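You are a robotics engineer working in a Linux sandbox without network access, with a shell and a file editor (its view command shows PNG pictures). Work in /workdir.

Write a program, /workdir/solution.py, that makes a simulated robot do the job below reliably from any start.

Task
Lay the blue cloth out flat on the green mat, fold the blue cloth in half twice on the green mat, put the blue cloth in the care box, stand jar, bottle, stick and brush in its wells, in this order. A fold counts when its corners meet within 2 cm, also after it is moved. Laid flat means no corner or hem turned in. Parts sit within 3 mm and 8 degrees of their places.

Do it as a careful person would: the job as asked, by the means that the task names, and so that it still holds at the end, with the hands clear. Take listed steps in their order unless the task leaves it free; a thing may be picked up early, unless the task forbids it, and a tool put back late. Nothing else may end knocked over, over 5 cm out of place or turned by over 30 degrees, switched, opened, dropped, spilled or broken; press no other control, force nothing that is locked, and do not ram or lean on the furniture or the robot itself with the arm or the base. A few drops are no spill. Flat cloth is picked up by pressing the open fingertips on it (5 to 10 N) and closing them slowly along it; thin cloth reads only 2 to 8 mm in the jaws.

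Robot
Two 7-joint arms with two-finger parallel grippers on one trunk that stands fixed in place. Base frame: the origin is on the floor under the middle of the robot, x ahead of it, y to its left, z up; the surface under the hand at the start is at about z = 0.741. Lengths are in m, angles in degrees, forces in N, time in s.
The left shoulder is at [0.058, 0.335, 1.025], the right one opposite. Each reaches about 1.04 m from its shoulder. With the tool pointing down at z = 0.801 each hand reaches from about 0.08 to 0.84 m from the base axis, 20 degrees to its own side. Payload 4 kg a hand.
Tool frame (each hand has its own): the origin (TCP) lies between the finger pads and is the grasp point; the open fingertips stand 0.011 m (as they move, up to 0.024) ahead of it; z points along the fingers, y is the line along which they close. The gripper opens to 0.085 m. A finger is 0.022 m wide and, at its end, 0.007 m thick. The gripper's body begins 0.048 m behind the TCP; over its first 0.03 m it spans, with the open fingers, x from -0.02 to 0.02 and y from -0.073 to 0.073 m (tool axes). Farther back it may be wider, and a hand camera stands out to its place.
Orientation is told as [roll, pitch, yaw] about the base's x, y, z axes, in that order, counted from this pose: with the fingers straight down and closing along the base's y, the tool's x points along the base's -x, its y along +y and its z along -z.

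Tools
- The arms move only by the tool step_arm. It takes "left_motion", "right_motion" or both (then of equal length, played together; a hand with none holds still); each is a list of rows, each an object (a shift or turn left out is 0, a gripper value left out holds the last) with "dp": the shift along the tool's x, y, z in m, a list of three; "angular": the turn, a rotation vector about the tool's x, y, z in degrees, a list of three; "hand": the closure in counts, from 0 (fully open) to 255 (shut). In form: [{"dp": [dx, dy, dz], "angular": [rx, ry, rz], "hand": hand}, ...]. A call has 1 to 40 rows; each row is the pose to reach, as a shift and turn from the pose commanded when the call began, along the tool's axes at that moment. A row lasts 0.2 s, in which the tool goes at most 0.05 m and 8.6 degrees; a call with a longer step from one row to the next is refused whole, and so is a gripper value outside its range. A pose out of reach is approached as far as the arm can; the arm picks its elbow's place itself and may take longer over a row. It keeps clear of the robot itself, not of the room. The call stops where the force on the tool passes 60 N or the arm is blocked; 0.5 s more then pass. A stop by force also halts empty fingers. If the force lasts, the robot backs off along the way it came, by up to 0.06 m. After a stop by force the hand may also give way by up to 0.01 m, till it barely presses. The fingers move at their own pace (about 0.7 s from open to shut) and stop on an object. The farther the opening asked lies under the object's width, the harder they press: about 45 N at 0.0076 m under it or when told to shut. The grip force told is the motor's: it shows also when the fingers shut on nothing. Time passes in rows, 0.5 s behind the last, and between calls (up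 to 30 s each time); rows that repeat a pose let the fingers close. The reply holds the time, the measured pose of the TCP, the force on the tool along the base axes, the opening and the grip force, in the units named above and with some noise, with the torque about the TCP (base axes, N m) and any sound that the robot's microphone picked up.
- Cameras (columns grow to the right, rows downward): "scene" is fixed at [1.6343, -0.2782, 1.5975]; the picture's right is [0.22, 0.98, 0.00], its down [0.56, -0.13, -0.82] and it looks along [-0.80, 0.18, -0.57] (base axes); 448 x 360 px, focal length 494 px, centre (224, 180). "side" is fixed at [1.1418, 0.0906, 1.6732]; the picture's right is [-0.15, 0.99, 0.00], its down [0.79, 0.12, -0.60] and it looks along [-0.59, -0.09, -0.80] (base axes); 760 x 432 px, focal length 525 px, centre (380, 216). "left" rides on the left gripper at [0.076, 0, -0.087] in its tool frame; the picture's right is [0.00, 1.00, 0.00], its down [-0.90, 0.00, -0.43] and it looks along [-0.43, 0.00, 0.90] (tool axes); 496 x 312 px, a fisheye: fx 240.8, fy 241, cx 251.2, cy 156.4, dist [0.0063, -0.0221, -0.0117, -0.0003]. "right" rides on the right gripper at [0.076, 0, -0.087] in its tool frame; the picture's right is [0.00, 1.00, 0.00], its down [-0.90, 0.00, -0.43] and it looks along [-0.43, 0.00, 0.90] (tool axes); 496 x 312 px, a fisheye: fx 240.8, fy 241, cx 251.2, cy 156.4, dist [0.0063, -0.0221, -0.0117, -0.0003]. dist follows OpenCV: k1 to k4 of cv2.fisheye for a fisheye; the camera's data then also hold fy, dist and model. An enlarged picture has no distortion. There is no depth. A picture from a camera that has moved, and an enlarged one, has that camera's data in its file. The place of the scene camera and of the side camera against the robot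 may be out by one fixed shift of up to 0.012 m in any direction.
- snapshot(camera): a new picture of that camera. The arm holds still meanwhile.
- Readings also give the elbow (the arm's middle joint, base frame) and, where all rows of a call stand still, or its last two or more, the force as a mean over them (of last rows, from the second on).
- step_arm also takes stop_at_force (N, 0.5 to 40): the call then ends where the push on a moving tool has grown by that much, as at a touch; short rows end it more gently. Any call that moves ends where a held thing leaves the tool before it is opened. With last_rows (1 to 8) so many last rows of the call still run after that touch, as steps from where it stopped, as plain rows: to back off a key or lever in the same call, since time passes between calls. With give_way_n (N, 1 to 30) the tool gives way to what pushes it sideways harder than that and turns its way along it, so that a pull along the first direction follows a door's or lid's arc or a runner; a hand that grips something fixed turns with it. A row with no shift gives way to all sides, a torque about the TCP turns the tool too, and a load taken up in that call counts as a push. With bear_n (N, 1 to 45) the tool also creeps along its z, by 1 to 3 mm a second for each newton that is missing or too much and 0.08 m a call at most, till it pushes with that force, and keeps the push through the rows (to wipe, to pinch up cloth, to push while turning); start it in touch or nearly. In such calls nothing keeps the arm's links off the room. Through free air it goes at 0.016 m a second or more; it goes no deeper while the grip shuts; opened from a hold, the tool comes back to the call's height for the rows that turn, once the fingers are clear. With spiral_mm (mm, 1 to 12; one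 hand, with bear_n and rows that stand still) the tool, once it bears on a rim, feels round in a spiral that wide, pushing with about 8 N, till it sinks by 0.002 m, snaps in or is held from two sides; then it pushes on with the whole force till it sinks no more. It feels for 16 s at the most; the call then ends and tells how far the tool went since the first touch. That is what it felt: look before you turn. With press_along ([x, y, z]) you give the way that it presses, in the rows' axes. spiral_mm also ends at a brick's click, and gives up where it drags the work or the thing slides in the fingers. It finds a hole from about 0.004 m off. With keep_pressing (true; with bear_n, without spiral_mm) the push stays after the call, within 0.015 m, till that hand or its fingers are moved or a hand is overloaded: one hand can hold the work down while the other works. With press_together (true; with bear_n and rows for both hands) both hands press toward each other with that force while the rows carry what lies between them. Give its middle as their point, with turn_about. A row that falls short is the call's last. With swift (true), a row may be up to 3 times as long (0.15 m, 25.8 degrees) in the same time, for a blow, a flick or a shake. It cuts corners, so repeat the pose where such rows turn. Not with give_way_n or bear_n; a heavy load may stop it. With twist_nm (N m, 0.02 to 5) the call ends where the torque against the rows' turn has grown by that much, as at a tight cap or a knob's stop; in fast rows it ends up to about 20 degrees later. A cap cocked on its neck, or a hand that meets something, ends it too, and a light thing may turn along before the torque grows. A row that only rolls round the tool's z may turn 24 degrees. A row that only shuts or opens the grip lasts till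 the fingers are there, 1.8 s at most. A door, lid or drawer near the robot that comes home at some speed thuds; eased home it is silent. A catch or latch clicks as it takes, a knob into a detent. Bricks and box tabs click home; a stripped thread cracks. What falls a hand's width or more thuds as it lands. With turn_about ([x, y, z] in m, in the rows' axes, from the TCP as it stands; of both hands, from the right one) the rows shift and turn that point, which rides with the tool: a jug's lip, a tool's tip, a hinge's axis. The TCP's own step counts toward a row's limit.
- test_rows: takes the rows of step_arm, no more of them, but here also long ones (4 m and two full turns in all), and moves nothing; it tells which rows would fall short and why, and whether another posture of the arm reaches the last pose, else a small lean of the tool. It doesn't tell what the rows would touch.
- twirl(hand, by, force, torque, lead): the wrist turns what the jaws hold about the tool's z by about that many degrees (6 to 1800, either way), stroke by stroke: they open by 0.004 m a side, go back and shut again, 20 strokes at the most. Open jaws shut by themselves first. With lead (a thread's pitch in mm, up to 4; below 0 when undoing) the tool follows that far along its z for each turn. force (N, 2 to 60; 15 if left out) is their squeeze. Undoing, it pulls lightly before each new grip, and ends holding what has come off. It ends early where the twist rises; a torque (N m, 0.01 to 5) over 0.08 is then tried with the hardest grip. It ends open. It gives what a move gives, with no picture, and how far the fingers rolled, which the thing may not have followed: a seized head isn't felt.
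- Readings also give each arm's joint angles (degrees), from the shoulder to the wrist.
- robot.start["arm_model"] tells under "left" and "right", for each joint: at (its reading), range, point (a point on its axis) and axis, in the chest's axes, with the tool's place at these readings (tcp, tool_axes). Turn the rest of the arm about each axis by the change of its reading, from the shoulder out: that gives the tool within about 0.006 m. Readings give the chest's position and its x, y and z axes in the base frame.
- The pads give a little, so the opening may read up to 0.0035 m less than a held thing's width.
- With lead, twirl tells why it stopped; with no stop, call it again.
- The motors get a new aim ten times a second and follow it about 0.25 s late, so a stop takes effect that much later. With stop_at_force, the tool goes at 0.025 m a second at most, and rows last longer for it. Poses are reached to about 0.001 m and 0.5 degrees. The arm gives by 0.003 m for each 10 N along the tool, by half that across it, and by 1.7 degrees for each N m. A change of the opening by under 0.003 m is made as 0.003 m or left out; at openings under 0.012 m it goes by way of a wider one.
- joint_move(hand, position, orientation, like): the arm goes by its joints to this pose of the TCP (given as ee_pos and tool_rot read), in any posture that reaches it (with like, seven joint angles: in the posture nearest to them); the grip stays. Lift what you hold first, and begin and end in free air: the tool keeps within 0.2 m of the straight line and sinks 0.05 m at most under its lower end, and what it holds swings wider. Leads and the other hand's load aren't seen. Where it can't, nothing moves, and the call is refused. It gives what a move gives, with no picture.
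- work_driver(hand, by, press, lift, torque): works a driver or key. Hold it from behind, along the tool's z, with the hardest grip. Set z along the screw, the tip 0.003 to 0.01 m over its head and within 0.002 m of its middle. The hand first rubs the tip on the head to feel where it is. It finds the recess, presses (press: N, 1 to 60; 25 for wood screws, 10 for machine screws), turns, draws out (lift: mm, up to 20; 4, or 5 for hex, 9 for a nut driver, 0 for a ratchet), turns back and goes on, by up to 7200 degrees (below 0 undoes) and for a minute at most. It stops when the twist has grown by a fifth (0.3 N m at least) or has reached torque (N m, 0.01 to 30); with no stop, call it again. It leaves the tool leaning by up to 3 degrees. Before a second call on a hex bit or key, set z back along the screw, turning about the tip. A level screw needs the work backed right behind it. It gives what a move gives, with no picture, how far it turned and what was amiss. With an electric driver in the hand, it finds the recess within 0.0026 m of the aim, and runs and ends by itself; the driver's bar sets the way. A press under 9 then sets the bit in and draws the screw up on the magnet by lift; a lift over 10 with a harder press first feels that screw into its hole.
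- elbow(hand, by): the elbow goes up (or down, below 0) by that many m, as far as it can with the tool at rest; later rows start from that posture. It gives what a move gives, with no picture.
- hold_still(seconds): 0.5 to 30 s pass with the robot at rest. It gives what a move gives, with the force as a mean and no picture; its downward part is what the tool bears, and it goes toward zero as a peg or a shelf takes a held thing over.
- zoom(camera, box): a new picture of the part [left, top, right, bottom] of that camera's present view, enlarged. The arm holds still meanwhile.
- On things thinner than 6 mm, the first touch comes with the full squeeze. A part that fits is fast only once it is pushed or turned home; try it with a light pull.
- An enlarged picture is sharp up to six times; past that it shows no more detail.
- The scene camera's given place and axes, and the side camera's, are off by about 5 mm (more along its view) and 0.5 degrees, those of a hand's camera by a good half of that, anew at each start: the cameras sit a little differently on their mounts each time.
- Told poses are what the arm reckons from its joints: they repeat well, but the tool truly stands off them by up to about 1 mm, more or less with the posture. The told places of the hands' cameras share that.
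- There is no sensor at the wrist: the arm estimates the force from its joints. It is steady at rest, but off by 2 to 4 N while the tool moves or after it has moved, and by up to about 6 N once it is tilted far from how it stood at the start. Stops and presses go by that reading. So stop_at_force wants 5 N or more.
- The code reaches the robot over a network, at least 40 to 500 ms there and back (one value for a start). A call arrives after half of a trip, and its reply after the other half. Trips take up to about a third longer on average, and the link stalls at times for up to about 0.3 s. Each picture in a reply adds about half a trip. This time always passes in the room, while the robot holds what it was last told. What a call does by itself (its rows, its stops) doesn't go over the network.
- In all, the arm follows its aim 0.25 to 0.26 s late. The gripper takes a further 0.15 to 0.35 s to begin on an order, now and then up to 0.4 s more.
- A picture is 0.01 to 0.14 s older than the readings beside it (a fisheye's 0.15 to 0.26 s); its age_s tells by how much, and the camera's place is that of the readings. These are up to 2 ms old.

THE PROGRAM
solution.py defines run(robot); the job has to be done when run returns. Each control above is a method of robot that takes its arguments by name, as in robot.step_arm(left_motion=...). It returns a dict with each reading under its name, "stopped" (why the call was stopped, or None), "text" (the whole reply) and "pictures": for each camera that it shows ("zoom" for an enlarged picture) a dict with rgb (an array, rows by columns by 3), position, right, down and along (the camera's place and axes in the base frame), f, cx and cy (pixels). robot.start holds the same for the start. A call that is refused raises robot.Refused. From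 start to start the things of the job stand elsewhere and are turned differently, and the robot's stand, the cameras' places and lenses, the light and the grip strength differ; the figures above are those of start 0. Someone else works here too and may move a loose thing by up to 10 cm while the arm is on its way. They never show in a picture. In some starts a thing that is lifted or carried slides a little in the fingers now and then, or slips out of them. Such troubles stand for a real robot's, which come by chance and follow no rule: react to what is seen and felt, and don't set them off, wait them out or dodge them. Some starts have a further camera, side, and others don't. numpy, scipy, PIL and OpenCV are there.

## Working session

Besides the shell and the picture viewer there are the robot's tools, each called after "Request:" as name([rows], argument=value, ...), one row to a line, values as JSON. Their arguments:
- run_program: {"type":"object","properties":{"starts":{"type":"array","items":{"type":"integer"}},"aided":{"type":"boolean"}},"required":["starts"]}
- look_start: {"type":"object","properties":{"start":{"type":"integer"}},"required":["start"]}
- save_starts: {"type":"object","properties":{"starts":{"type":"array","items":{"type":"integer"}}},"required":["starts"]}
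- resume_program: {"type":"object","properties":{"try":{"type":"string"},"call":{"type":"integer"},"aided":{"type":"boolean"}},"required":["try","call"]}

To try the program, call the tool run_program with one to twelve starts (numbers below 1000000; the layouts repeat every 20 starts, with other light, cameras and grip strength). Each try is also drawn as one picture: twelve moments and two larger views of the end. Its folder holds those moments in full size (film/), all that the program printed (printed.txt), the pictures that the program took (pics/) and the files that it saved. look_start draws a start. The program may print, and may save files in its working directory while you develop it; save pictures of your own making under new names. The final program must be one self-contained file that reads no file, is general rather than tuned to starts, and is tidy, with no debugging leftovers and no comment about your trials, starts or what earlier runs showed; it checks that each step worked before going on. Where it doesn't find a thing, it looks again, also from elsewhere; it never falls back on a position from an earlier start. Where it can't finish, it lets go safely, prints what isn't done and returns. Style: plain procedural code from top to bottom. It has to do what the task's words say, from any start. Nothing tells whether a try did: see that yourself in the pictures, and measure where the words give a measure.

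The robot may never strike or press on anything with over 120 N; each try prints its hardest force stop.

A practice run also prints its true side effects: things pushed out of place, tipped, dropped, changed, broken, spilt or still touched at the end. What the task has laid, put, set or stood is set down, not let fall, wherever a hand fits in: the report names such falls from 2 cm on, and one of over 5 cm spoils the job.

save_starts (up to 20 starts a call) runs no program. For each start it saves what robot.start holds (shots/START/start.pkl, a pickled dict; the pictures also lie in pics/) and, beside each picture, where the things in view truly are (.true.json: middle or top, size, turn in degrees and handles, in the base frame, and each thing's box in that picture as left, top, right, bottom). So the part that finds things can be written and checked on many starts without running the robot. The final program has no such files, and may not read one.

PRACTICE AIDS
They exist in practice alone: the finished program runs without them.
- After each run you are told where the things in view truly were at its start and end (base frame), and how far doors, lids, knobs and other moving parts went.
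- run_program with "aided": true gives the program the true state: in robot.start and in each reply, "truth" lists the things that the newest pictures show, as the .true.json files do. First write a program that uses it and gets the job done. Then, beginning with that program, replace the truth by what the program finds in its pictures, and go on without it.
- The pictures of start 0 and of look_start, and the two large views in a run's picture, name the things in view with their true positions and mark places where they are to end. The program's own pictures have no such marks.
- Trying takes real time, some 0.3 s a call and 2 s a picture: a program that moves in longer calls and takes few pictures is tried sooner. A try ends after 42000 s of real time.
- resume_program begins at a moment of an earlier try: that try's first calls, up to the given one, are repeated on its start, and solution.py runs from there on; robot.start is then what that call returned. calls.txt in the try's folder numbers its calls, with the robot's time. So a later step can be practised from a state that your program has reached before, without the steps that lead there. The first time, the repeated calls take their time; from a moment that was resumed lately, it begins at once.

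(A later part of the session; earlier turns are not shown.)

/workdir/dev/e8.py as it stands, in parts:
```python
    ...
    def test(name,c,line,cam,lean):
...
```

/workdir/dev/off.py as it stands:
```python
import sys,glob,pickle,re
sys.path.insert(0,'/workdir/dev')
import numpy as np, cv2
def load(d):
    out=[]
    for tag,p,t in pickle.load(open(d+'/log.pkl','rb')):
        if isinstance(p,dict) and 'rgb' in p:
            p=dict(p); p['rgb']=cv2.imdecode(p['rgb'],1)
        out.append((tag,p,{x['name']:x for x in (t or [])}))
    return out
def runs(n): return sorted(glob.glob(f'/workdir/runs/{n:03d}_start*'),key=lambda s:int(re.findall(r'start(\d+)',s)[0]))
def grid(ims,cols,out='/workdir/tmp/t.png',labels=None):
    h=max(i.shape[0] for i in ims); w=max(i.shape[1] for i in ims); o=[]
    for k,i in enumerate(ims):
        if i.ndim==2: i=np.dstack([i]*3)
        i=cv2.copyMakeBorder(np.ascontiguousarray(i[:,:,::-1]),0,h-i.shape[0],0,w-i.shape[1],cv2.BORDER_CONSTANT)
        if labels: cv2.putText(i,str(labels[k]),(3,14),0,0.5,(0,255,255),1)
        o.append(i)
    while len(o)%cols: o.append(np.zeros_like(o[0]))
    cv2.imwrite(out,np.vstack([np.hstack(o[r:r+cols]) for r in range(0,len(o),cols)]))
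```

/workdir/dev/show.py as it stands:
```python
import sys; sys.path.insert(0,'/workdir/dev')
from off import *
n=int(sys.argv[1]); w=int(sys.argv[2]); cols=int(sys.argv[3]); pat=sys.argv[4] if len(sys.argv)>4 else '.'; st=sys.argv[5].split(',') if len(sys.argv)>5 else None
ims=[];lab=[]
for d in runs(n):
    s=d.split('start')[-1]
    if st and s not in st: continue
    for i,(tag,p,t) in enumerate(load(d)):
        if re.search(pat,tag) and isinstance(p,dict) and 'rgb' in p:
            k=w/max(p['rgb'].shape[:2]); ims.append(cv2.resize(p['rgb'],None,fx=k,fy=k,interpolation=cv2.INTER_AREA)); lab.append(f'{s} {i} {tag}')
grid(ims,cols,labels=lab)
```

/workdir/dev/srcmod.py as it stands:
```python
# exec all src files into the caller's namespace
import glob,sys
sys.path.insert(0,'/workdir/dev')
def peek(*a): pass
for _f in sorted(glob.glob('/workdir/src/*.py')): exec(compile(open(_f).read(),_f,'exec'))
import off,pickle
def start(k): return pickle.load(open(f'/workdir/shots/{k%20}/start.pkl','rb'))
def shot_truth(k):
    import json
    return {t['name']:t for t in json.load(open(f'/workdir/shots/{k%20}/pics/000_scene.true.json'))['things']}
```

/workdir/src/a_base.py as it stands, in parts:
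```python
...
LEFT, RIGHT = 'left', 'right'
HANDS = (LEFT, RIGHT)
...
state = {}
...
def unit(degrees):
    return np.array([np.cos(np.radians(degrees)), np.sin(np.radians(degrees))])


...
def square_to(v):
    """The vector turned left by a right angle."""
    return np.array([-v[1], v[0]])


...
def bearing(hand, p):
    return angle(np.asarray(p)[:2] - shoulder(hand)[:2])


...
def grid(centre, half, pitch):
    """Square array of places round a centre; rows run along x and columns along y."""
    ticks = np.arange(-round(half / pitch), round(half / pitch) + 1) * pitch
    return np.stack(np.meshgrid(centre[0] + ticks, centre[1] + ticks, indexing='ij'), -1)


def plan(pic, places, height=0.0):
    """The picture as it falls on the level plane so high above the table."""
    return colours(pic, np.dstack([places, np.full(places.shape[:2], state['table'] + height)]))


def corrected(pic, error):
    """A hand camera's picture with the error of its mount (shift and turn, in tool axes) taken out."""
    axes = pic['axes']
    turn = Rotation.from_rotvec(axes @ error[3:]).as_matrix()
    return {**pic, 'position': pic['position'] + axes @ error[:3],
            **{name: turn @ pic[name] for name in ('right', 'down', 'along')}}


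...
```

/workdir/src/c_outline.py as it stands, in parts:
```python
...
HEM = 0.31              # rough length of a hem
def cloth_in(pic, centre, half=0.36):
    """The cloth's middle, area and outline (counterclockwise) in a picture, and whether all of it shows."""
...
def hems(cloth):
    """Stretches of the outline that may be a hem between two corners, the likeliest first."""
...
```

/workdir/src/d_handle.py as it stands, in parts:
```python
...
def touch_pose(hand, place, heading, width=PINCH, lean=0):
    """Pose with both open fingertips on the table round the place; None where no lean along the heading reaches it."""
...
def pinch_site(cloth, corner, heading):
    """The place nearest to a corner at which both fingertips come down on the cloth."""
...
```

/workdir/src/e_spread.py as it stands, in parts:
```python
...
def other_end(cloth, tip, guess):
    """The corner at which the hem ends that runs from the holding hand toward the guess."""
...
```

Request:
run_program(starts=[0,6,9,10,16,18], aided=true)

```text
start 0: the program ran to its end; ended at 192 s after 110 calls; force stops 0; side effects: care cloth on the floor; picture: runs/018_start0/film.png
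truly, at the start (base frame, m): blue cloth middle [0.78, 0.292, 0.759], its own corners [[0.661, 0.288, 0.741], [0.763, 0.268, 0.741], [0.91, 0.366, 0.741], [0.758, 0.218, 0.741]], 27% lying open; green mat top [0.61, 0.0, 0.741], turned -90.0 degrees; care box top [0.615, -0.345, 0.746], turned -90.0 degrees; polish jar middle [0.505, 0.228, 0.764], turned 25.0 degrees; dip bottle middle [0.521, 0.35, 0.777], turned 100.0 degrees; rouge stick middle [0.405, 0.465, 0.769], turned -119.0 degrees; dusting brush middle [0.518, 0.285, 0.777], turned -69.0 degrees; walnut care box middle [0.58, -0.345, 0.755], turned -90.0 degrees
truly, at the end (base frame, m): blue cloth middle [0.385, -0.09, 0.014], its own corners [[0.461, 0.026, 0.006], [0.399, -0.095, 0.013], [0.388, -0.214, 0.03], [0.496, 0.005, 0.001]], 23% lying open; green mat top [0.61, 0.0, 0.741], turned -90.0 degrees; care box top [0.615, -0.345, 0.746], turned -90.0 degrees; polish jar middle [0.505, 0.228, 0.764], turned 25.0 degrees; dip bottle middle [0.521, 0.35, 0.777], turned 100.0 degrees; rouge stick middle [0.405, 0.465, 0.769], turned -119.0 degrees; dusting brush middle [0.518, 0.285, 0.777], turned -69.0 degrees
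12.1 cloth (0.27, [104, 261, 120, 177, 50, 212]) sides [153, 161, 100, 175] gaps [40, 1, 28, 1] strays [73, 41, 96, 40]
12.1 rough 1.4827
41.1 pinch ('r', 0.0016, 44.6)
61.2 pinch ('l', 0.0024, 6.1)
  ! 68.0 shake_out/tauten stopped in row 9 (left hand): the force on the tool changed by as much as was asked; the commanded pose now lies on the row's line, as far along as the tool got {}
68.0 taut 0.2827 [0.8, -4.7, 0.5] 0.0032 0.0016
86.6 cloth (0.78, [284, 336, 313, 141, 329, 233]) sides [222, 270, 349, 313] gaps [45, 2, 37, 1] strays [64, 52, 1, 37]
86.6 rough 1.8412
96.6 pinch ('r', 0.0016, 45.1)
115.3 pinch ('l', 0.0, 36.1)
123.0 cloth (0.75, [306, 363, 190, 253, 381, 296]) sides [284, 273, 234, 315] gaps [20, 18, 5, 26] strays [16, 102, 54, 124]
123.0 rough 1.6587
134.1 pinch ('r', 0.0019, 45.3)
  ! 139.9 shake_out/look_at_cloth None {'left hand out of reach, approached as far as the arm can': 'row 10 (row 10: the arm would meet the other arm; short by 0.065 m and 7.0 degrees)'}
  ! 141.4 shake_out/look_at_cloth None {'left hand out of reach, approached as far as the arm can': 'row 1 (row 1: the arm would meet the other arm; short by 0.03 m and 3.0 degrees)'}
  ! 143.1 pinch/land None {'left hand out of reach, approached as far as the arm can': 'row 1 (row 1: the arm would meet the other arm; short by 0.029 m and 1.0 degrees)'}
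152.9 cloth (0.49, [280, 235, 231, 218, 308, 100]) sides [259, 314, 208, 131] gaps [10, 37, 37, 1] strays [85, 114, 44, 67]
152.9 rough 1.5134
162.7 pinch ('r', 0.0016, 45.0)
  ! 177.0 pinch/lift stopped in row 2 (left hand): the held thing left the tool; the commanded pose is now the measured one {}
177.8 pinch ('l', 0.0, 36.5)
Traceback (most recent call last):
  File "solution.py", line 767, in run
    c=look_at_cloth(); report(c)
  File "solution.py", line 503, in look_at_cloth
    raise Trouble('the cloth was not found')
<run_path>.Trouble: the cloth was not found

start 6: the program ran to its end; ended at 186 s after 75 calls; force stops 0; side effects: none; picture: runs/018_start6/film.png
truly, at the start (base frame, m): blue cloth middle [0.674, 0.183, 0.755], its own corners [[0.549, 0.17, 0.743], [0.65, 0.178, 0.741], [0.818, 0.254, 0.741], [0.642, 0.12, 0.741]], 27% lying open; green mat top [0.56, -0.1, 0.741], turned -90.0 degrees; care box top [0.565, -0.445, 0.746], turned -90.0 degrees; polish jar middle [0.378, 0.197, 0.763], turned -167.0 degrees; dip bottle middle [0.388, 0.259, 0.777], turned -66.0 degrees; rouge stick middle [0.548, 0.151, 0.769], turned 75.0 degrees; dusting brush middle [0.593, 0.341, 0.777], turned 109.0 degrees; walnut care box middle [0.53, -0.445, 0.755], turned -90.0 degrees
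truly, at the end (base frame, m): blue cloth middle [0.552, -0.074, 0.743], its own corners [[0.422, -0.222, 0.742], [0.402, 0.089, 0.742], [0.717, 0.071, 0.742], [0.699, -0.236, 0.742]], 94% lying open; green mat top [0.56, -0.1, 0.741], turned -90.0 degrees; care box top [0.565, -0.445, 0.746], turned -90.0 degrees; polish jar middle [0.378, 0.197, 0.763], turned -167.0 degrees; dip bottle middle [0.388, 0.259, 0.777], turned -66.0 degrees; rouge stick middle [0.548, 0.151, 0.769], turned 75.0 degrees; dusting brush middle [0.593, 0.341, 0.777], turned 109.0 degrees
16.2 cloth (0.27, [101, 282, 106, 184, 59, 221]) sides [150, 161, 106, 167] gaps [33, 2, 29, 2] strays [77, 43, 101, 43]
16.2 rough 1.6447
36.9 pinch ('r', 0.002, 3.8)
56.4 pinch ('l', 0.0015, 22.9)
  ! 62.6 shake_out/tauten stopped in row 3 (left hand): the force on the tool changed by as much as was asked; the commanded pose now lies on the row's line, as far along as the tool got {}
62.6 taut 0.2681 [2.4, -2.1, 0.5] 0.0015 0.002
83.5 cloth (0.82, [298, 369, 188, 279, 380, 295]) sides [240, 261, 351, 278] gaps [1, 6, 14, 38] strays [27, 142, 15, 95]
103.5 pinch ('l', 0.0024, 2.1) ('r', 0.002, 22.4)
  ! 109.5 lay_flat/tauten stopped in row 5 (left hand): the force on the tool changed by as much as was asked; the commanded pose now lies on the row's line, as far along as the tool got {}
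109.5 taut 0.309 [1.6, -4.4, -2.2] 0.002 0.002
118.5 variant 1
132.9 cloth (0.93, [310, 409, 274, 312, 441, 309]) sides [306, 320, 286, 312] gaps [3, 1, 5, 5] strays [1, 7, 5, 2]
151.5 pinch ('l', 0.002, 22.9) ('r', 0.002, 22.7)
  ! 156.8 lay_flat/tauten stopped in row 3 (left hand): the force on the tool changed by as much as was asked; the commanded pose now lies on the row's line, as far along as the tool got {}
156.8 taut 0.293 [0.4, -2.5, -1.8] 0.002 0.002
166.1 variant 2
185.4 cloth (0.94, [312, 416, 277, 316, 440, 308]) sides [306, 320, 293, 311] gaps [3, 1, 2, 4] strays [2, 9, 2, 2]

start 9: the program ran to its end; ended at 189 s after 94 calls; force stops 0; side effects: none; picture: runs/018_start9/film.png
truly, at the start (base frame, m): blue cloth middle [0.734, 0.141, 0.758], its own corners [[0.625, 0.186, 0.741], [0.713, 0.167, 0.74], [0.871, 0.123, 0.741], [0.707, 0.061, 0.743]], 24% lying open; green mat top [0.61, -0.15, 0.741], turned -90.0 degrees; care box top [0.615, -0.495, 0.746], turned -90.0 degrees; polish jar middle [0.52, 0.123, 0.763], turned -129.0 degrees; dip bottle middle [0.481, 0.258, 0.777], turned 50.0 degrees; rouge stick middle [0.434, 0.146, 0.769], turned 85.0 degrees; dusting brush middle [0.629, 0.244, 0.777], turned 178.0 degrees
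truly, at the end (base frame, m): blue cloth middle [0.527, -0.097, 0.744], its own corners [[0.378, 0.059, 0.746], [0.66, 0.052, 0.743], [0.687, -0.252, 0.745], [0.377, -0.241, 0.746]], 89% lying open; green mat top [0.61, -0.15, 0.741], turned -90.0 degrees; care box top [0.615, -0.495, 0.746], turned -90.0 degrees; polish jar middle [0.52, 0.123, 0.763], turned -129.0 degrees; dip bottle middle [0.481, 0.258, 0.777], turned 50.0 degrees; rouge stick middle [0.434, 0.146, 0.769], turned 85.0 degrees; dusting brush middle [0.629, 0.244, 0.777], turned 178.0 degrees
11.7 cloth (0.24, [90, 254, 150, 164, 106, 175]) sides [153, 68, 147, 112] gaps [1, 14, 1, 13] strays [39, 74, 48, 82]
11.7 rough 0.7629
29.4 pinch ('r', 0.0019, 5.1)
44.9 pinch ('l', 0.0, 22.4)
53.1 cloth (0.79, [174, 348, 282, 306, 398, 311]) sides [351, 232, 207, 293] gaps [30, 18, 1, 1] strays [1, 98, 25, 103]
53.1 rough 1.739
67.9 pinch ('r', 0.0022, 3.4)
83.5 pinch ('l', 0.0081, 15.9)
  ! 87.4 shake_out/tauten stopped in row 3 (left hand): the force on the tool changed by as much as was asked; the commanded pose now lies on the row's line, as far along as the tool got {}
87.4 taut 0.2347 [-3.1, -4.4, 0.0] 0.0041 0.0022
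104.5 cloth (0.93, [296, 419, 311, 278, 417, 297]) sides [318, 317, 284, 311] gaps [27, 8, 3, 13] strays [17, 4, 61, 22]
120.3 pinch ('l', 0.0019, 29.8) ('r', 0.0022, 5.7)
  ! 125.1 lay_flat/tauten stopped in row 4 (left hand): the force on the tool changed by as much as was asked; the commanded pose now lies on the row's line, as far along as the tool got {}
125.1 taut 0.2999 [-0.2, -1.6, 0.5] 0.0019 0.0022
132.7 variant 1
144.5 cloth (0.94, [288, 428, 315, 302, 429, 308]) sides [312, 290, 322, 310] gaps [2, 14, 3, 4] strays [2, 9, 1, 3]
160.0 pinch ('l', 0.0019, 29.9) ('r', 0.0022, 6.0)
  ! 164.5 lay_flat/tauten stopped in row 3 (left hand): the force on the tool changed by as much as was asked; the commanded pose now lies on the row's line, as far along as the tool got {}
164.5 taut 0.3031 [-0.4, -1.0, -0.2] 0.0019 0.0022
172.2 variant 2
189.0 cloth (0.89, [282, 438, 300, 305, 407, 310]) sides [282, 312, 294, 305] gaps [6, 1, 5, 6] strays [20, 20, 7, 3]

start 10: the program ran to its end; ended at 312 s after 134 calls; force stops 0; side effects: none; picture: runs/018_start10/film.png
truly, at the start (base frame, m): blue cloth middle [0.833, 0.165, 0.76], its own corners [[0.727, 0.224, 0.741], [0.81, 0.17, 0.741], [0.972, 0.124, 0.741], [0.776, 0.123, 0.741]], 28% lying open; green mat top [0.71, -0.1, 0.741], turned -90.0 degrees; care box top [0.715, -0.445, 0.746], turned -90.0 degrees; polish jar middle [0.667, 0.325, 0.763], turned 136.0 degrees; dip bottle middle [0.539, 0.364, 0.777], turned -157.0 degrees; rouge stick middle [0.6, 0.279, 0.769], turned -126.0 degrees; dusting brush middle [0.598, 0.155, 0.777], turned 33.0 degrees; walnut care box middle [0.68, -0.445, 0.755], turned -90.0 degrees
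truly, at the end (base frame, m): blue cloth middle [0.685, -0.086, 0.745], its own corners [[0.54, 0.062, 0.753], [0.542, -0.245, 0.748], [0.788, -0.227, 0.749], [0.765, 0.035, 0.775]], 82% lying open; green mat top [0.71, -0.1, 0.741], turned -90.0 degrees; care box top [0.715, -0.445, 0.746], turned -90.0 degrees; polish jar middle [0.667, 0.325, 0.763], turned 136.0 degrees; dip bottle middle [0.539, 0.364, 0.777], turned -157.0 degrees; rouge stick middle [0.6, 0.279, 0.769], turned -126.0 degrees; dusting brush middle [0.598, 0.155, 0.777], turned 33.0 degrees; walnut care box middle [0.68, -0.445, 0.755], turned -90.0 degrees
14.3 cloth (0.28, [99, 265, 112, 168, 58, 196]) sides [249, 116, 141, 150] gaps [17, 27, 2, 17] strays [50, 106, 51, 141]
14.3 rough 1.5354
30.1 pinch ('r', 0.0019, 31.9)
49.2 pinch ('l', 0.0019, 31.9)
  ! 56.2 shake_out/tauten stopped in row 9 (left hand): the force on the tool changed by as much as was asked; the commanded pose now lies on the row's line, as far along as the tool got {}
56.2 taut 0.2943 [-0.8, -4.3, -3.1] 0.0019 0.0019
76.9 cloth (0.64, [259, 285, 263, 194, 298, 135]) sides [247, 314, 247, 202] gaps [16, 11, 25, 9] strays [99, 16, 21, 63]
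76.9 rough 1.1728
93.9 pinch ('r', 0.0036, 4.7)
115.9 pinch ('l', 0.0019, 31.9)
  ! 120.8 shake_out/tauten stopped in row 4 (left hand): the force on the tool changed by as much as was asked; the commanded pose now lies on the row's line, as far along as the tool got {}
120.8 taut 0.2406 [0.7, -3.4, -0.7] 0.0019 0.0036
139.6 cloth (0.7, [244, 334, 304, 295, 344, 104]) sides [247, 281, 325, 216] gaps [1, 1, 10, 23] strays [9, 138, 29, 97]
139.6 rough 1.2628
151.8 pinch ('r', 0.0012, 31.8)
173.4 pinch ('l', 0.0036, 4.0)
  ! 179.7 shake_out/tauten stopped in row 7 (left hand): the force on the tool changed by as much as was asked; the commanded pose now lies on the row's line, as far along as the tool got {}
179.7 taut 0.2598 [0.6, -2.4, -1.2] 0.0029 0.0007
198.9 cloth (0.58, [293, 336, 270, 48, 265, 271]) sides [143, 239, 314, 256] gaps [12, 6, 20, 17] strays [90, 42, 139, 27]
198.9 rough 1.7827
215.6 pinch ('r', 0.0017, 31.9)
231.6 pinch ('l', 0.0019, 31.9)
  ! 240.1 shake_out/tauten stopped in row 13 (left hand): the force on the tool changed by as much as was asked; the commanded pose now lies on the row's line, as far along as the tool got {}
240.1 taut 0.2689 [-1.5, -3.3, -0.9] 0.0019 0.0017
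259.3 cloth (0.71, [186, 350, 264, 199, 269, 251]) sides [284, 329, 267, 197] gaps [4, 20, 34, 4] strays [111, 5, 75, 98]
259.3 rough 1.525
272.5 pinch ('r', 0.0019, 31.5)
289.3 pinch ('l', 0.0012, 31.9)
  ! 295.3 shake_out/tauten stopped in row 7 (left hand): the force on the tool changed by as much as was asked; the commanded pose now lies on the row's line, as far along as the tool got {}
295.3 taut 0.2717 [1.1, -5.0, -0.5] 0.0012 0.0019

start 16: the program ran to its end; ended at 161 s after 75 calls; force stops 0; side effects: none; picture: runs/018_start16/film.png
truly, at the start (base frame, m): blue cloth middle [0.63, 0.254, 0.762], its own corners [[0.535, 0.315, 0.741], [0.631, 0.268, 0.741], [0.769, 0.227, 0.741], [0.576, 0.26, 0.768]], 21% lying open; green mat top [0.51, -0.05, 0.741], turned -90.0 degrees; care box top [0.515, -0.395, 0.746], turned -90.0 degrees; polish jar middle [0.454, 0.294, 0.763], turned -1.0 degrees; dip bottle middle [0.498, 0.218, 0.777], turned 175.0 degrees; rouge stick middle [0.495, 0.349, 0.769], turned 155.0 degrees; dusting brush middle [0.365, 0.316, 0.777], turned 23.0 degrees; walnut care box middle [0.48, -0.395, 0.755], turned -90.0 degrees
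truly, at the end (base frame, m): blue cloth middle [0.512, -0.019, 0.743], its own corners [[0.362, -0.186, 0.742], [0.358, 0.132, 0.742], [0.664, 0.136, 0.742], [0.667, -0.166, 0.742]], 97% lying open; green mat top [0.51, -0.05, 0.741], turned -90.0 degrees; care box top [0.515, -0.395, 0.746], turned -90.0 degrees; polish jar middle [0.454, 0.294, 0.763], turned -1.0 degrees; dip bottle middle [0.498, 0.218, 0.777], turned 175.0 degrees; rouge stick middle [0.495, 0.349, 0.769], turned 155.0 degrees; dusting brush middle [0.365, 0.316, 0.777], turned 23.0 degrees
14.3 cloth (0.21, [107, 250, 74, 144, 62, 198]) sides [225, 90, 133, 117] gaps [15, 13, 2, 7] strays [56, 96, 50, 116]
14.3 rough 0.8013
31.1 pinch ('r', 0.0028, 5.3)
48.4 pinch ('l', 0.0011, 40.8)
  ! 56.8 shake_out/tauten stopped in row 12 (left hand): the force on the tool changed by as much as was asked; the commanded pose now lies on the row's line, as far along as the tool got {}
56.8 taut 0.2621 [-0.3, -2.3, 0.8] 0.0011 0.0017
74.4 cloth (0.65, [303, 337, 93, 295, 326, 277]) sides [246, 315, 330, 167] gaps [2, 30, 30, 26] strays [50, 134, 118, 77]
90.9 pinch ('l', 0.002, 40.6) ('r', 0.0025, 5.0)
  ! 95.7 lay_flat/tauten stopped in row 4 (left hand): the force on the tool changed by as much as was asked; the commanded pose now lies on the row's line, as far along as the tool got {}
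95.7 taut 0.2827 [0.9, 0.4, 0.1] 0.002 0.0025
103.5 variant 2
119.4 cloth (0.92, [309, 441, 305, 283, 405, 299]) sides [320, 278, 296, 324] gaps [4, 24, 4, 12] strays [3, 88, 6, 5]
135.1 pinch ('l', 0.002, 41.2) ('r', 0.0025, 8.5)
  ! 139.8 lay_flat/tauten stopped in row 4 (left hand): the force on the tool changed by as much as was asked; the commanded pose now lies on the row's line, as far along as the tool got {}
139.8 taut 0.2901 [0.9, -0.2, 0.2] 0.002 0.0025
147.6 variant 0
160.3 cloth (0.97, [318, 441, 306, 306, 429, 302]) sides [308, 300, 322, 314] gaps [5, 7, 6, 3] strays [3, 6, 1, 4]

start 18: the program ran to its end; ended at 165 s after 86 calls; force stops 0; side effects: none; picture: runs/018_start18/film.png
truly, at the start (base frame, m): blue cloth middle [0.674, 0.253, 0.756], its own corners [[0.553, 0.274, 0.741], [0.65, 0.244, 0.741], [0.796, 0.306, 0.741], [0.668, 0.153, 0.741]], 27% lying open; green mat top [0.56, -0.1, 0.741], turned -90.0 degrees; care box top [0.565, -0.445, 0.746], turned -90.0 degrees; polish jar middle [0.523, 0.321, 0.763], turned 146.0 degrees; dip bottle middle [0.53, 0.16, 0.777], turned 143.0 degrees; rouge stick middle [0.449, 0.273, 0.769], turned 174.0 degrees; dusting brush middle [0.38, 0.194, 0.777], turned -115.0 degrees; walnut care box middle [0.53, -0.445, 0.755], turned -90.0 degrees
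truly, at the end (base frame, m): blue cloth middle [0.563, -0.081, 0.742], its own corners [[0.405, -0.236, 0.744], [0.408, 0.081, 0.742], [0.724, 0.068, 0.742], [0.719, -0.24, 0.746]], 99% lying open; green mat top [0.56, -0.1, 0.741], turned -90.0 degrees; care box top [0.565, -0.445, 0.746], turned -90.0 degrees; polish jar middle [0.523, 0.321, 0.763], turned 146.0 degrees; dip bottle middle [0.53, 0.16, 0.777], turned 143.0 degrees; rouge stick middle [0.449, 0.273, 0.769], turned 174.0 degrees; dusting brush middle [0.38, 0.194, 0.777], turned -115.0 degrees
11.7 cloth (0.27, [102, 245, 167, 159, 93, 199]) sides [168, 108, 137, 137] gaps [4, 24, 5, 18] strays [46, 87, 35, 77]
11.7 rough 1.5729
24.9 pinch ('r', 0.0007, 32.7)
32.8 cloth (0.28, [102, 240, 162, 161, 90, 214]) sides [157, 171, 115, 170] gaps [41, 8, 21, 3] strays [83, 47, 87, 37]
32.8 rough 1.8572
47.2 pinch ('r', 0.0019, 32.6)
62.6 pinch ('l', 0.0019, 9.7)
  ! 68.8 shake_out/tauten stopped in row 7 (left hand): the force on the tool changed by as much as was asked; the commanded pose now lies on the row's line, as far along as the tool got {}
68.8 taut 0.2807 [-0.2, -3.1, 0.1] 0.0019 0.0019
88.1 cloth (0.69, [281, 338, 269, 188, 370, 268]) sides [200, 277, 288, 247] gaps [4, 9, 13, 3] strays [100, 73, 135, 10]
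100.7 pinch ('l', 0.0019, 32.5) ('r', 0.0019, 32.5)
106.1 taut 0.2871 [-0.3, -4.6, -1.0] 0.0019 0.0019
113.8 variant 1
126.4 cloth (1.0, [319, 440, 312, 316, 448, 308]) sides [306, 309, 320, 308] gaps [4, 4, 5, 2] strays [2, 4, 1, 4]
137.4 pinch ('l', 0.0019, 33.2) ('r', 0.0019, 32.8)
  ! 142.0 lay_flat/tauten stopped in row 3 (left hand): the force on the tool changed by as much as was asked; the commanded pose now lies on the row's line, as far along as the tool got {}
142.0 taut 0.2965 [-0.4, -1.7, 0.3] 0.0019 0.0019
149.7 variant 2
165.3 cloth (0.99, [317, 441, 314, 316, 447, 308]) sides [308, 318, 311, 306] gaps [4, 2, 4, 4] strays [3, 1, 4, 2]
```

```bash
cd /workdir
cat > dev/plans.py <<'EOF'
# python3 dev/plans.py RUN [starts] [regex] [half] [cols]: plan views of logged looks with true corners
import sys,re; sys.path.insert(0,'/workdir/dev')
from srcmod import *
n=int(sys.argv[1]); st=sys.argv[2].split(',') if len(sys.argv)>2 and sys.argv[2]!='all' else None; pat=sys.argv[3] if len(sys.argv)>3 else 'look_at_cloth'
half=float(sys.argv[4]) if len(sys.argv)>4 else 0.25; cols=int(sys.argv[5]) if len(sys.argv)>5 else 8; W=min(1900//cols,400); ims=[]; lab=[]
for d in off.runs(n):
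    s=d.split('start')[-1]
    if st and s not in st: continue
    for i,(tag,p,T) in enumerate(off.load(d)):
        if not(re.search(pat,tag) and isinstance(p,dict) and 'rgb' in p) or 'model' in p and p['model']=='fisheye' or p['cam'] not in HANDS: continue
        state['table']=p['state']['table']; p=corrected(p,p['mount']); c=np.array(T['blue cloth']['centre'][:2]) if 'blue cloth' in T else p['state']['cloth']
        im=plan(p,grid(c,half,2*half/W)).astype(np.uint8).copy()
        for k,P in enumerate(T.get('blue cloth',{}).get('own_corners',[])):
            u=(int((P[1]-c[1]+half)/(2*half/W)),int((P[0]-c[0]+half)/(2*half/W))); cv2.circle(im,u,2,(255,0,0) if P[2]<0.7455 else (255,255,0),-1)
        ims.append(im); lab.append(f"{s} #{i} t{p['time']:.0f}")
off.grid(ims,cols,labels=lab)
EOF
python3 dev/plans.py 18 all look_at_cloth 0.25 9
```

```text
(no output)
```

View /workdir/tmp/t.png

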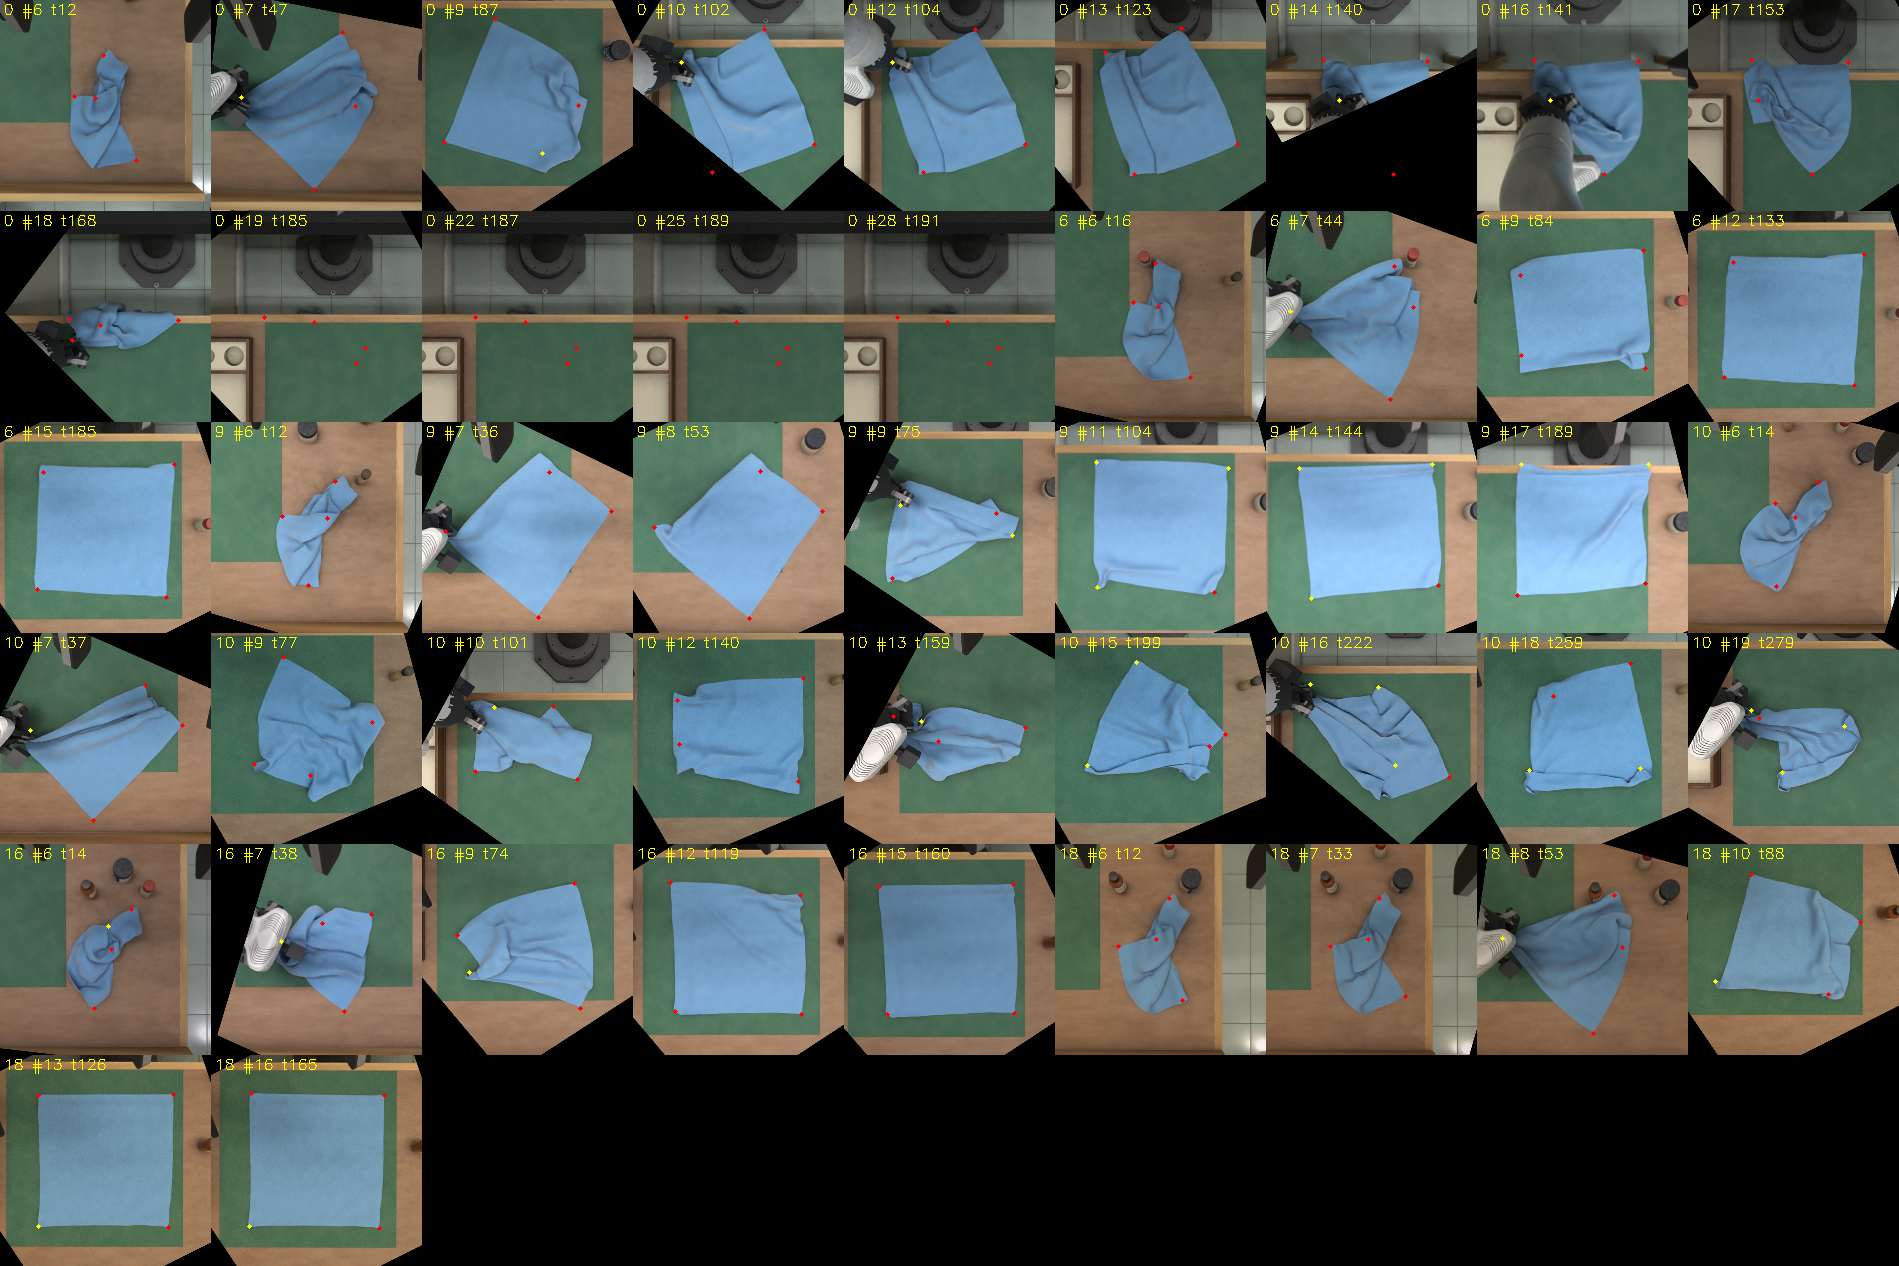

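```bash
cd /workdir; head -62 runs/018_start0/calls.txt | cut -c1-150; python3 dev/show.py 18 310 6 'hang'
```

```text
1 2.6 s step_arm
2 2.7 s snapshot
3 2.9 s snapshot
4 5.4 s step_arm
5 5.5 s snapshot
6 5.7 s snapshot
7 8.6 s step_arm
8 8.7 s snapshot
9 8.8 s snapshot
10 12.1 s step_arm
11 12.2 s zoom
12 15.0 s step_arm
13 18.6 s step_arm
14 20.0 s step_arm
15 21.2 s step_arm
16 39.7 s step_arm
17 41.1 s step_arm
18 44.5 s step_arm
19 46.7 s step_arm
20 46.9 s zoom
21 49.5 s step_arm
22 50.8 s step_arm
23 52.0 s step_arm
24 60.2 s step_arm
25 61.2 s step_arm
26 64.4 s step_arm
27 68.0 s step_arm
28 70.2 s step_arm
29 73.8 s step_arm
30 73.9 s zoom
31 78.9 s step_arm
32 79.9 s step_arm
33 81.4 s step_arm
34 83.7 s step_arm
35 86.6 s step_arm
36 86.7 s zoom
37 87.8 s step_arm
38 89.8 s step_arm
39 91.0 s step_arm
40 92.2 s step_arm
41 95.5 s step_arm
42 96.6 s step_arm
43 99.9 s step_arm
44 102.3 s step_arm
45 102.4 s zoom
46 102.6 s snapshot
47 104.5 s step_arm
48 104.6 s zoom
49 107.5 s step_arm
50 108.9 s step_arm
51 110.1 s step_arm
52 114.3 s step_arm
53 115.3 s step_arm
54 116.3 s step_arm
55 117.9 s step_arm
56 120.3 s step_arm
57 123.0 s step_arm
58 123.2 s zoom
59 124.3 s step_arm
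60 126.3 s step_arm
61 127.5 s step_arm
62 128.7 s step_arm
```

View /workdir/tmp/t.png

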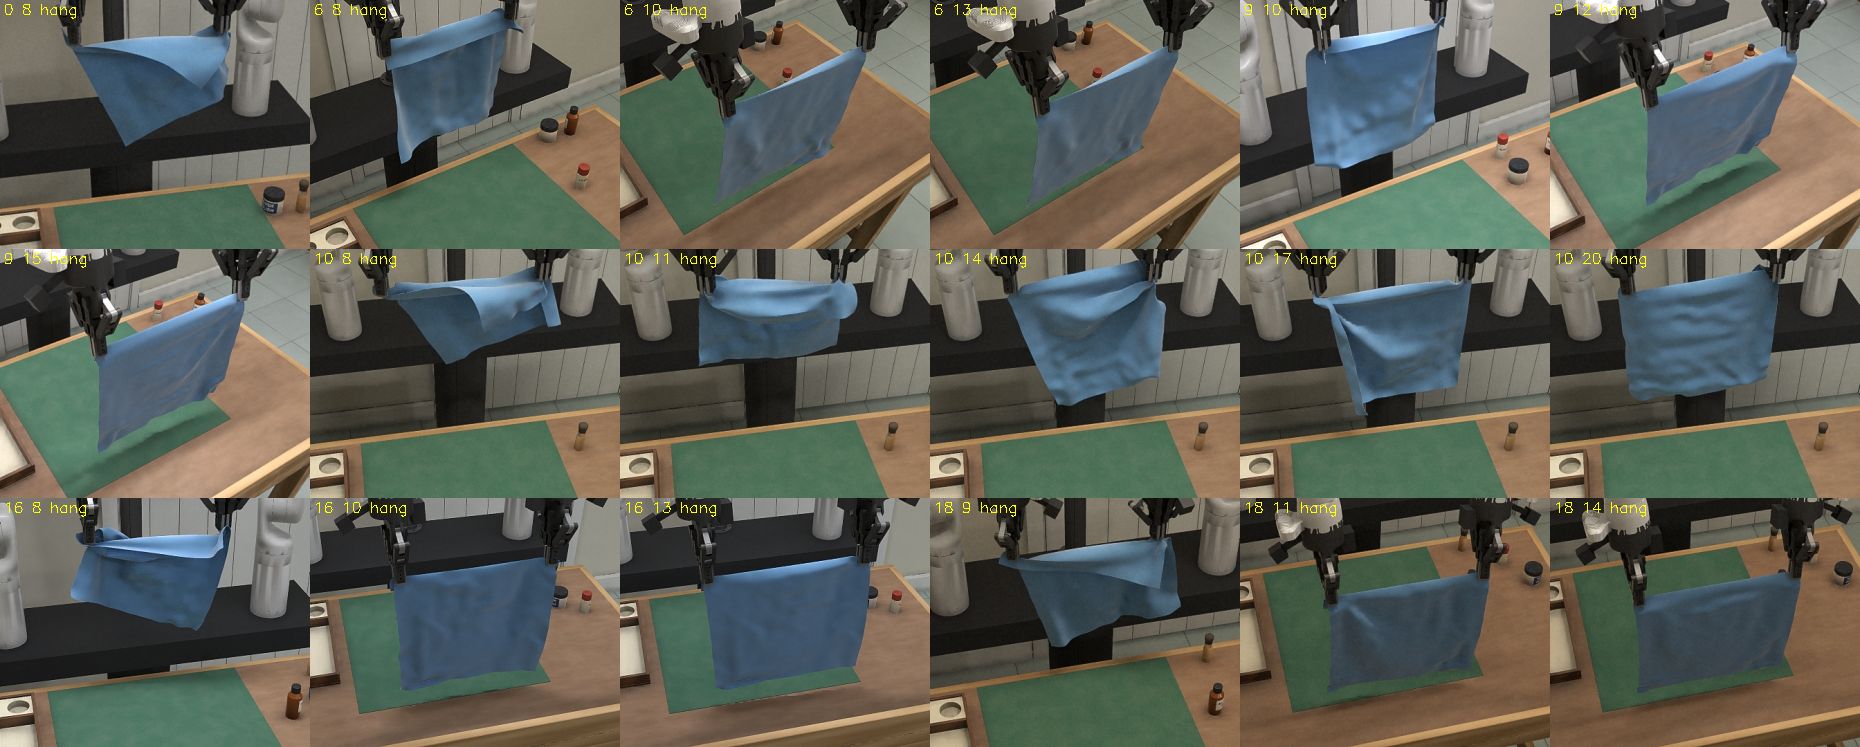

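```bash
cd /workdir; cat > tmp/t1.py <<'EOF'
import sys; sys.path.insert(0,'/workdir/dev')
from srcmod import *
state['chest']=np.array([0,0,1.025]); ims=[]
for s,a,b in ((0,6,7),(6,6,7),(9,6,7),(10,6,7),(16,6,7),(18,7,8)):
    L=off.load(f'runs/018_start{s}'); p=L[a][1]; state.update(p['state']); p=corrected(p,p['mount']); cl=cloth_in(p,state['cloth']); hem=hems(cl)[0][1]
    first,second=hem[0],hem[-1]; goal = np.clip(second + (HEM + 0.08) * unit(-112), state['mat'] - 0.17, state['mat'] + 0.17)
    for k,(p,corner,hand) in enumerate(((p,first,RIGHT),(corrected(L[b][1],L[b][1]['mount']),None,LEFT))):
        cl=cloth_in(p,p['state']['cloth'])
        if corner is None: corner=other_end(cl,goal,second)
        h=bearing(hand,corner); site=pinch_site(cl,corner,h); c=cl['middle']; im=plan(p,grid(c,0.23,0.0015)).astype(np.uint8).copy()
        px=lambda P:(int((P[1]-c[1]+0.23)/0.0015),int((P[0]-c[0]+0.23)/0.0015))
        cv2.circle(im,px(corner),3,(255,0,0),-1); cv2.circle(im,px(second),3,(255,0,255),-1); cv2.circle(im,px(goal),3,(0,255,0),-1)
        for t in(-1,1): cv2.line(im,px(site+t*.0235*square_to(unit(h))-.011*unit(h)),px(site+t*.0235*square_to(unit(h))+.011*unit(h)),(255,255,0),3)
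        ims.append(im); print(s,hand,np.round(site,3),np.round(touch_pose(hand,site,h)[3:]))
off.grid(ims,6)
EOF
python3 tmp/t1.py
```

```text
0 right [0.782 0.236] [38. 31. 25.]
0 left [0.831 0.219] [-7. 13. -2.]
6 right [0.648 0.147] [38.  7.  6.]
6 left [0.832 0.09 ] [-16.  17.  -5.]
9 right [0.728 0.074] [31. 11.  7.]
9 left [ 0.887 -0.033] [-23.  33. -14.]
10 right [0.801 0.103] [32. 23. 14.]
10 left [0.894 0.004] [-20.  33. -12.]
16 right [0.595 0.251] [48. 10. 11.]
16 left [0.694 0.02 ] [-24.   0.   0.]
18 right [0.676 0.191] [39. 14. 11.]
18 left [0.729 0.186] [-10.   0.   0.]
```

View /workdir/tmp/t.png

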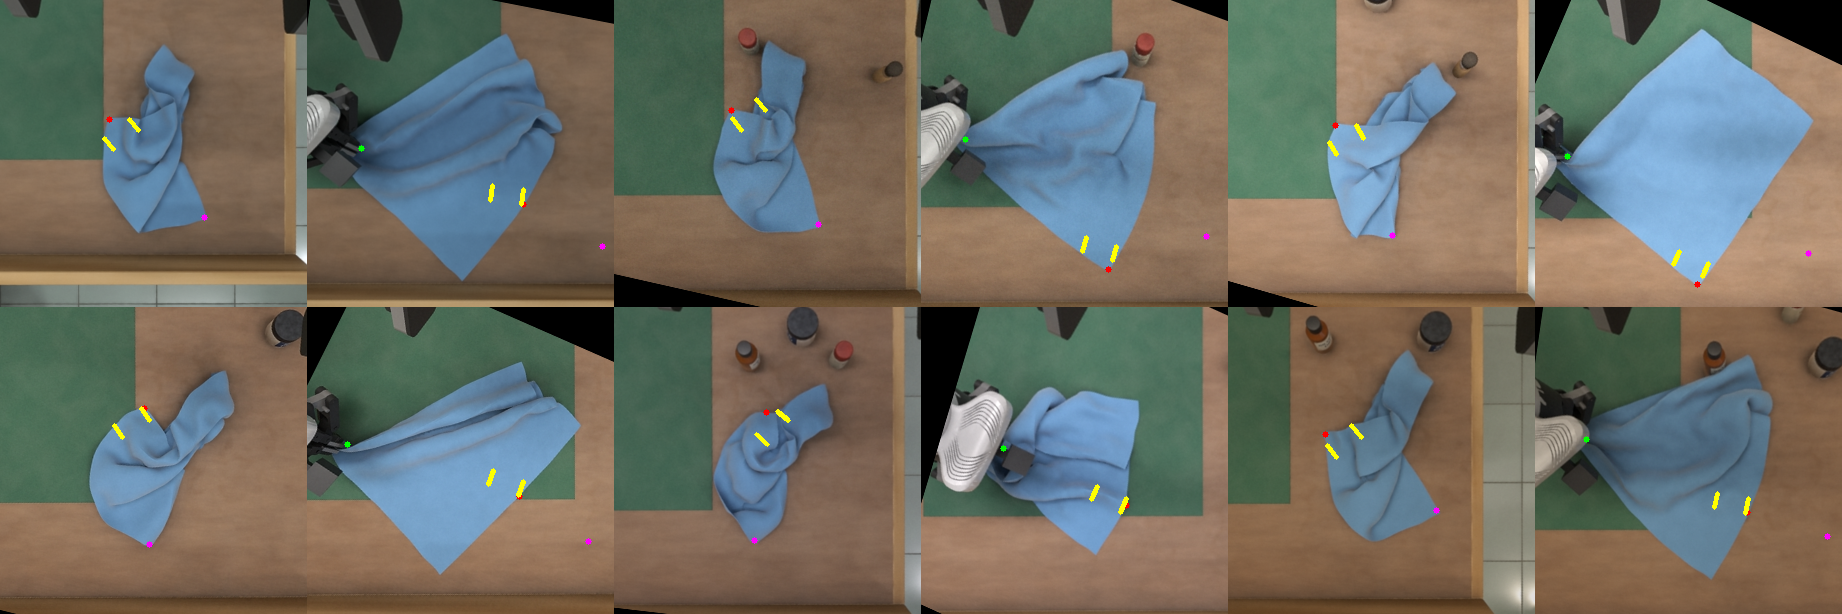

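```bash
cd /workdir; for d in runs/018_*; do echo $d $(stat -c %y $d/calls.txt | cut -c12-19) $(stat -c %y $d/log.pkl | cut -c12-19) $(ls -tr $d/pics | head -1 | xargs -I{} stat -c %y $d/pics/{} | cut -c12-19) $(tail -1 $d/calls.txt); done; ls runs/018_start18; for s in 6 9 18; do awk '{d=$2-p; p=$2; if(d>4.5) printf "%s:%.1f ",$1,d}' runs/018_start$s/calls.txt; echo; done; python3 dev/show.py 18 380 5 'open'
```

```text
runs/018_start0 00:00:00 09:54:00 00:00:00 110 191.7 s snapshot
runs/018_start10 00:00:00 10:12:26 00:00:00 134 312.2 s step_arm
runs/018_start16 00:00:00 09:52:53 00:00:00 75 160.4 s zoom
runs/018_start18 00:00:00 09:50:55 00:00:00 86 165.4 s zoom
runs/018_start6 00:00:00 09:53:56 00:00:00 75 185.8 s zoom
runs/018_start9 00:00:00 09:54:23 00:00:00 94 189.1 s zoom
calls.txt
film
film.png
log.pkl
pics
printed.txt
solution.py
16:8.3 31:5.6 40:9.8 46:5.4 58:9.2 64:5.7 
16:7.4 35:8.0 50:5.0 59:8.6 65:4.8 77:8.2 83:4.8 
42:5.0 51:4.8 57:4.8 75:4.9 
```

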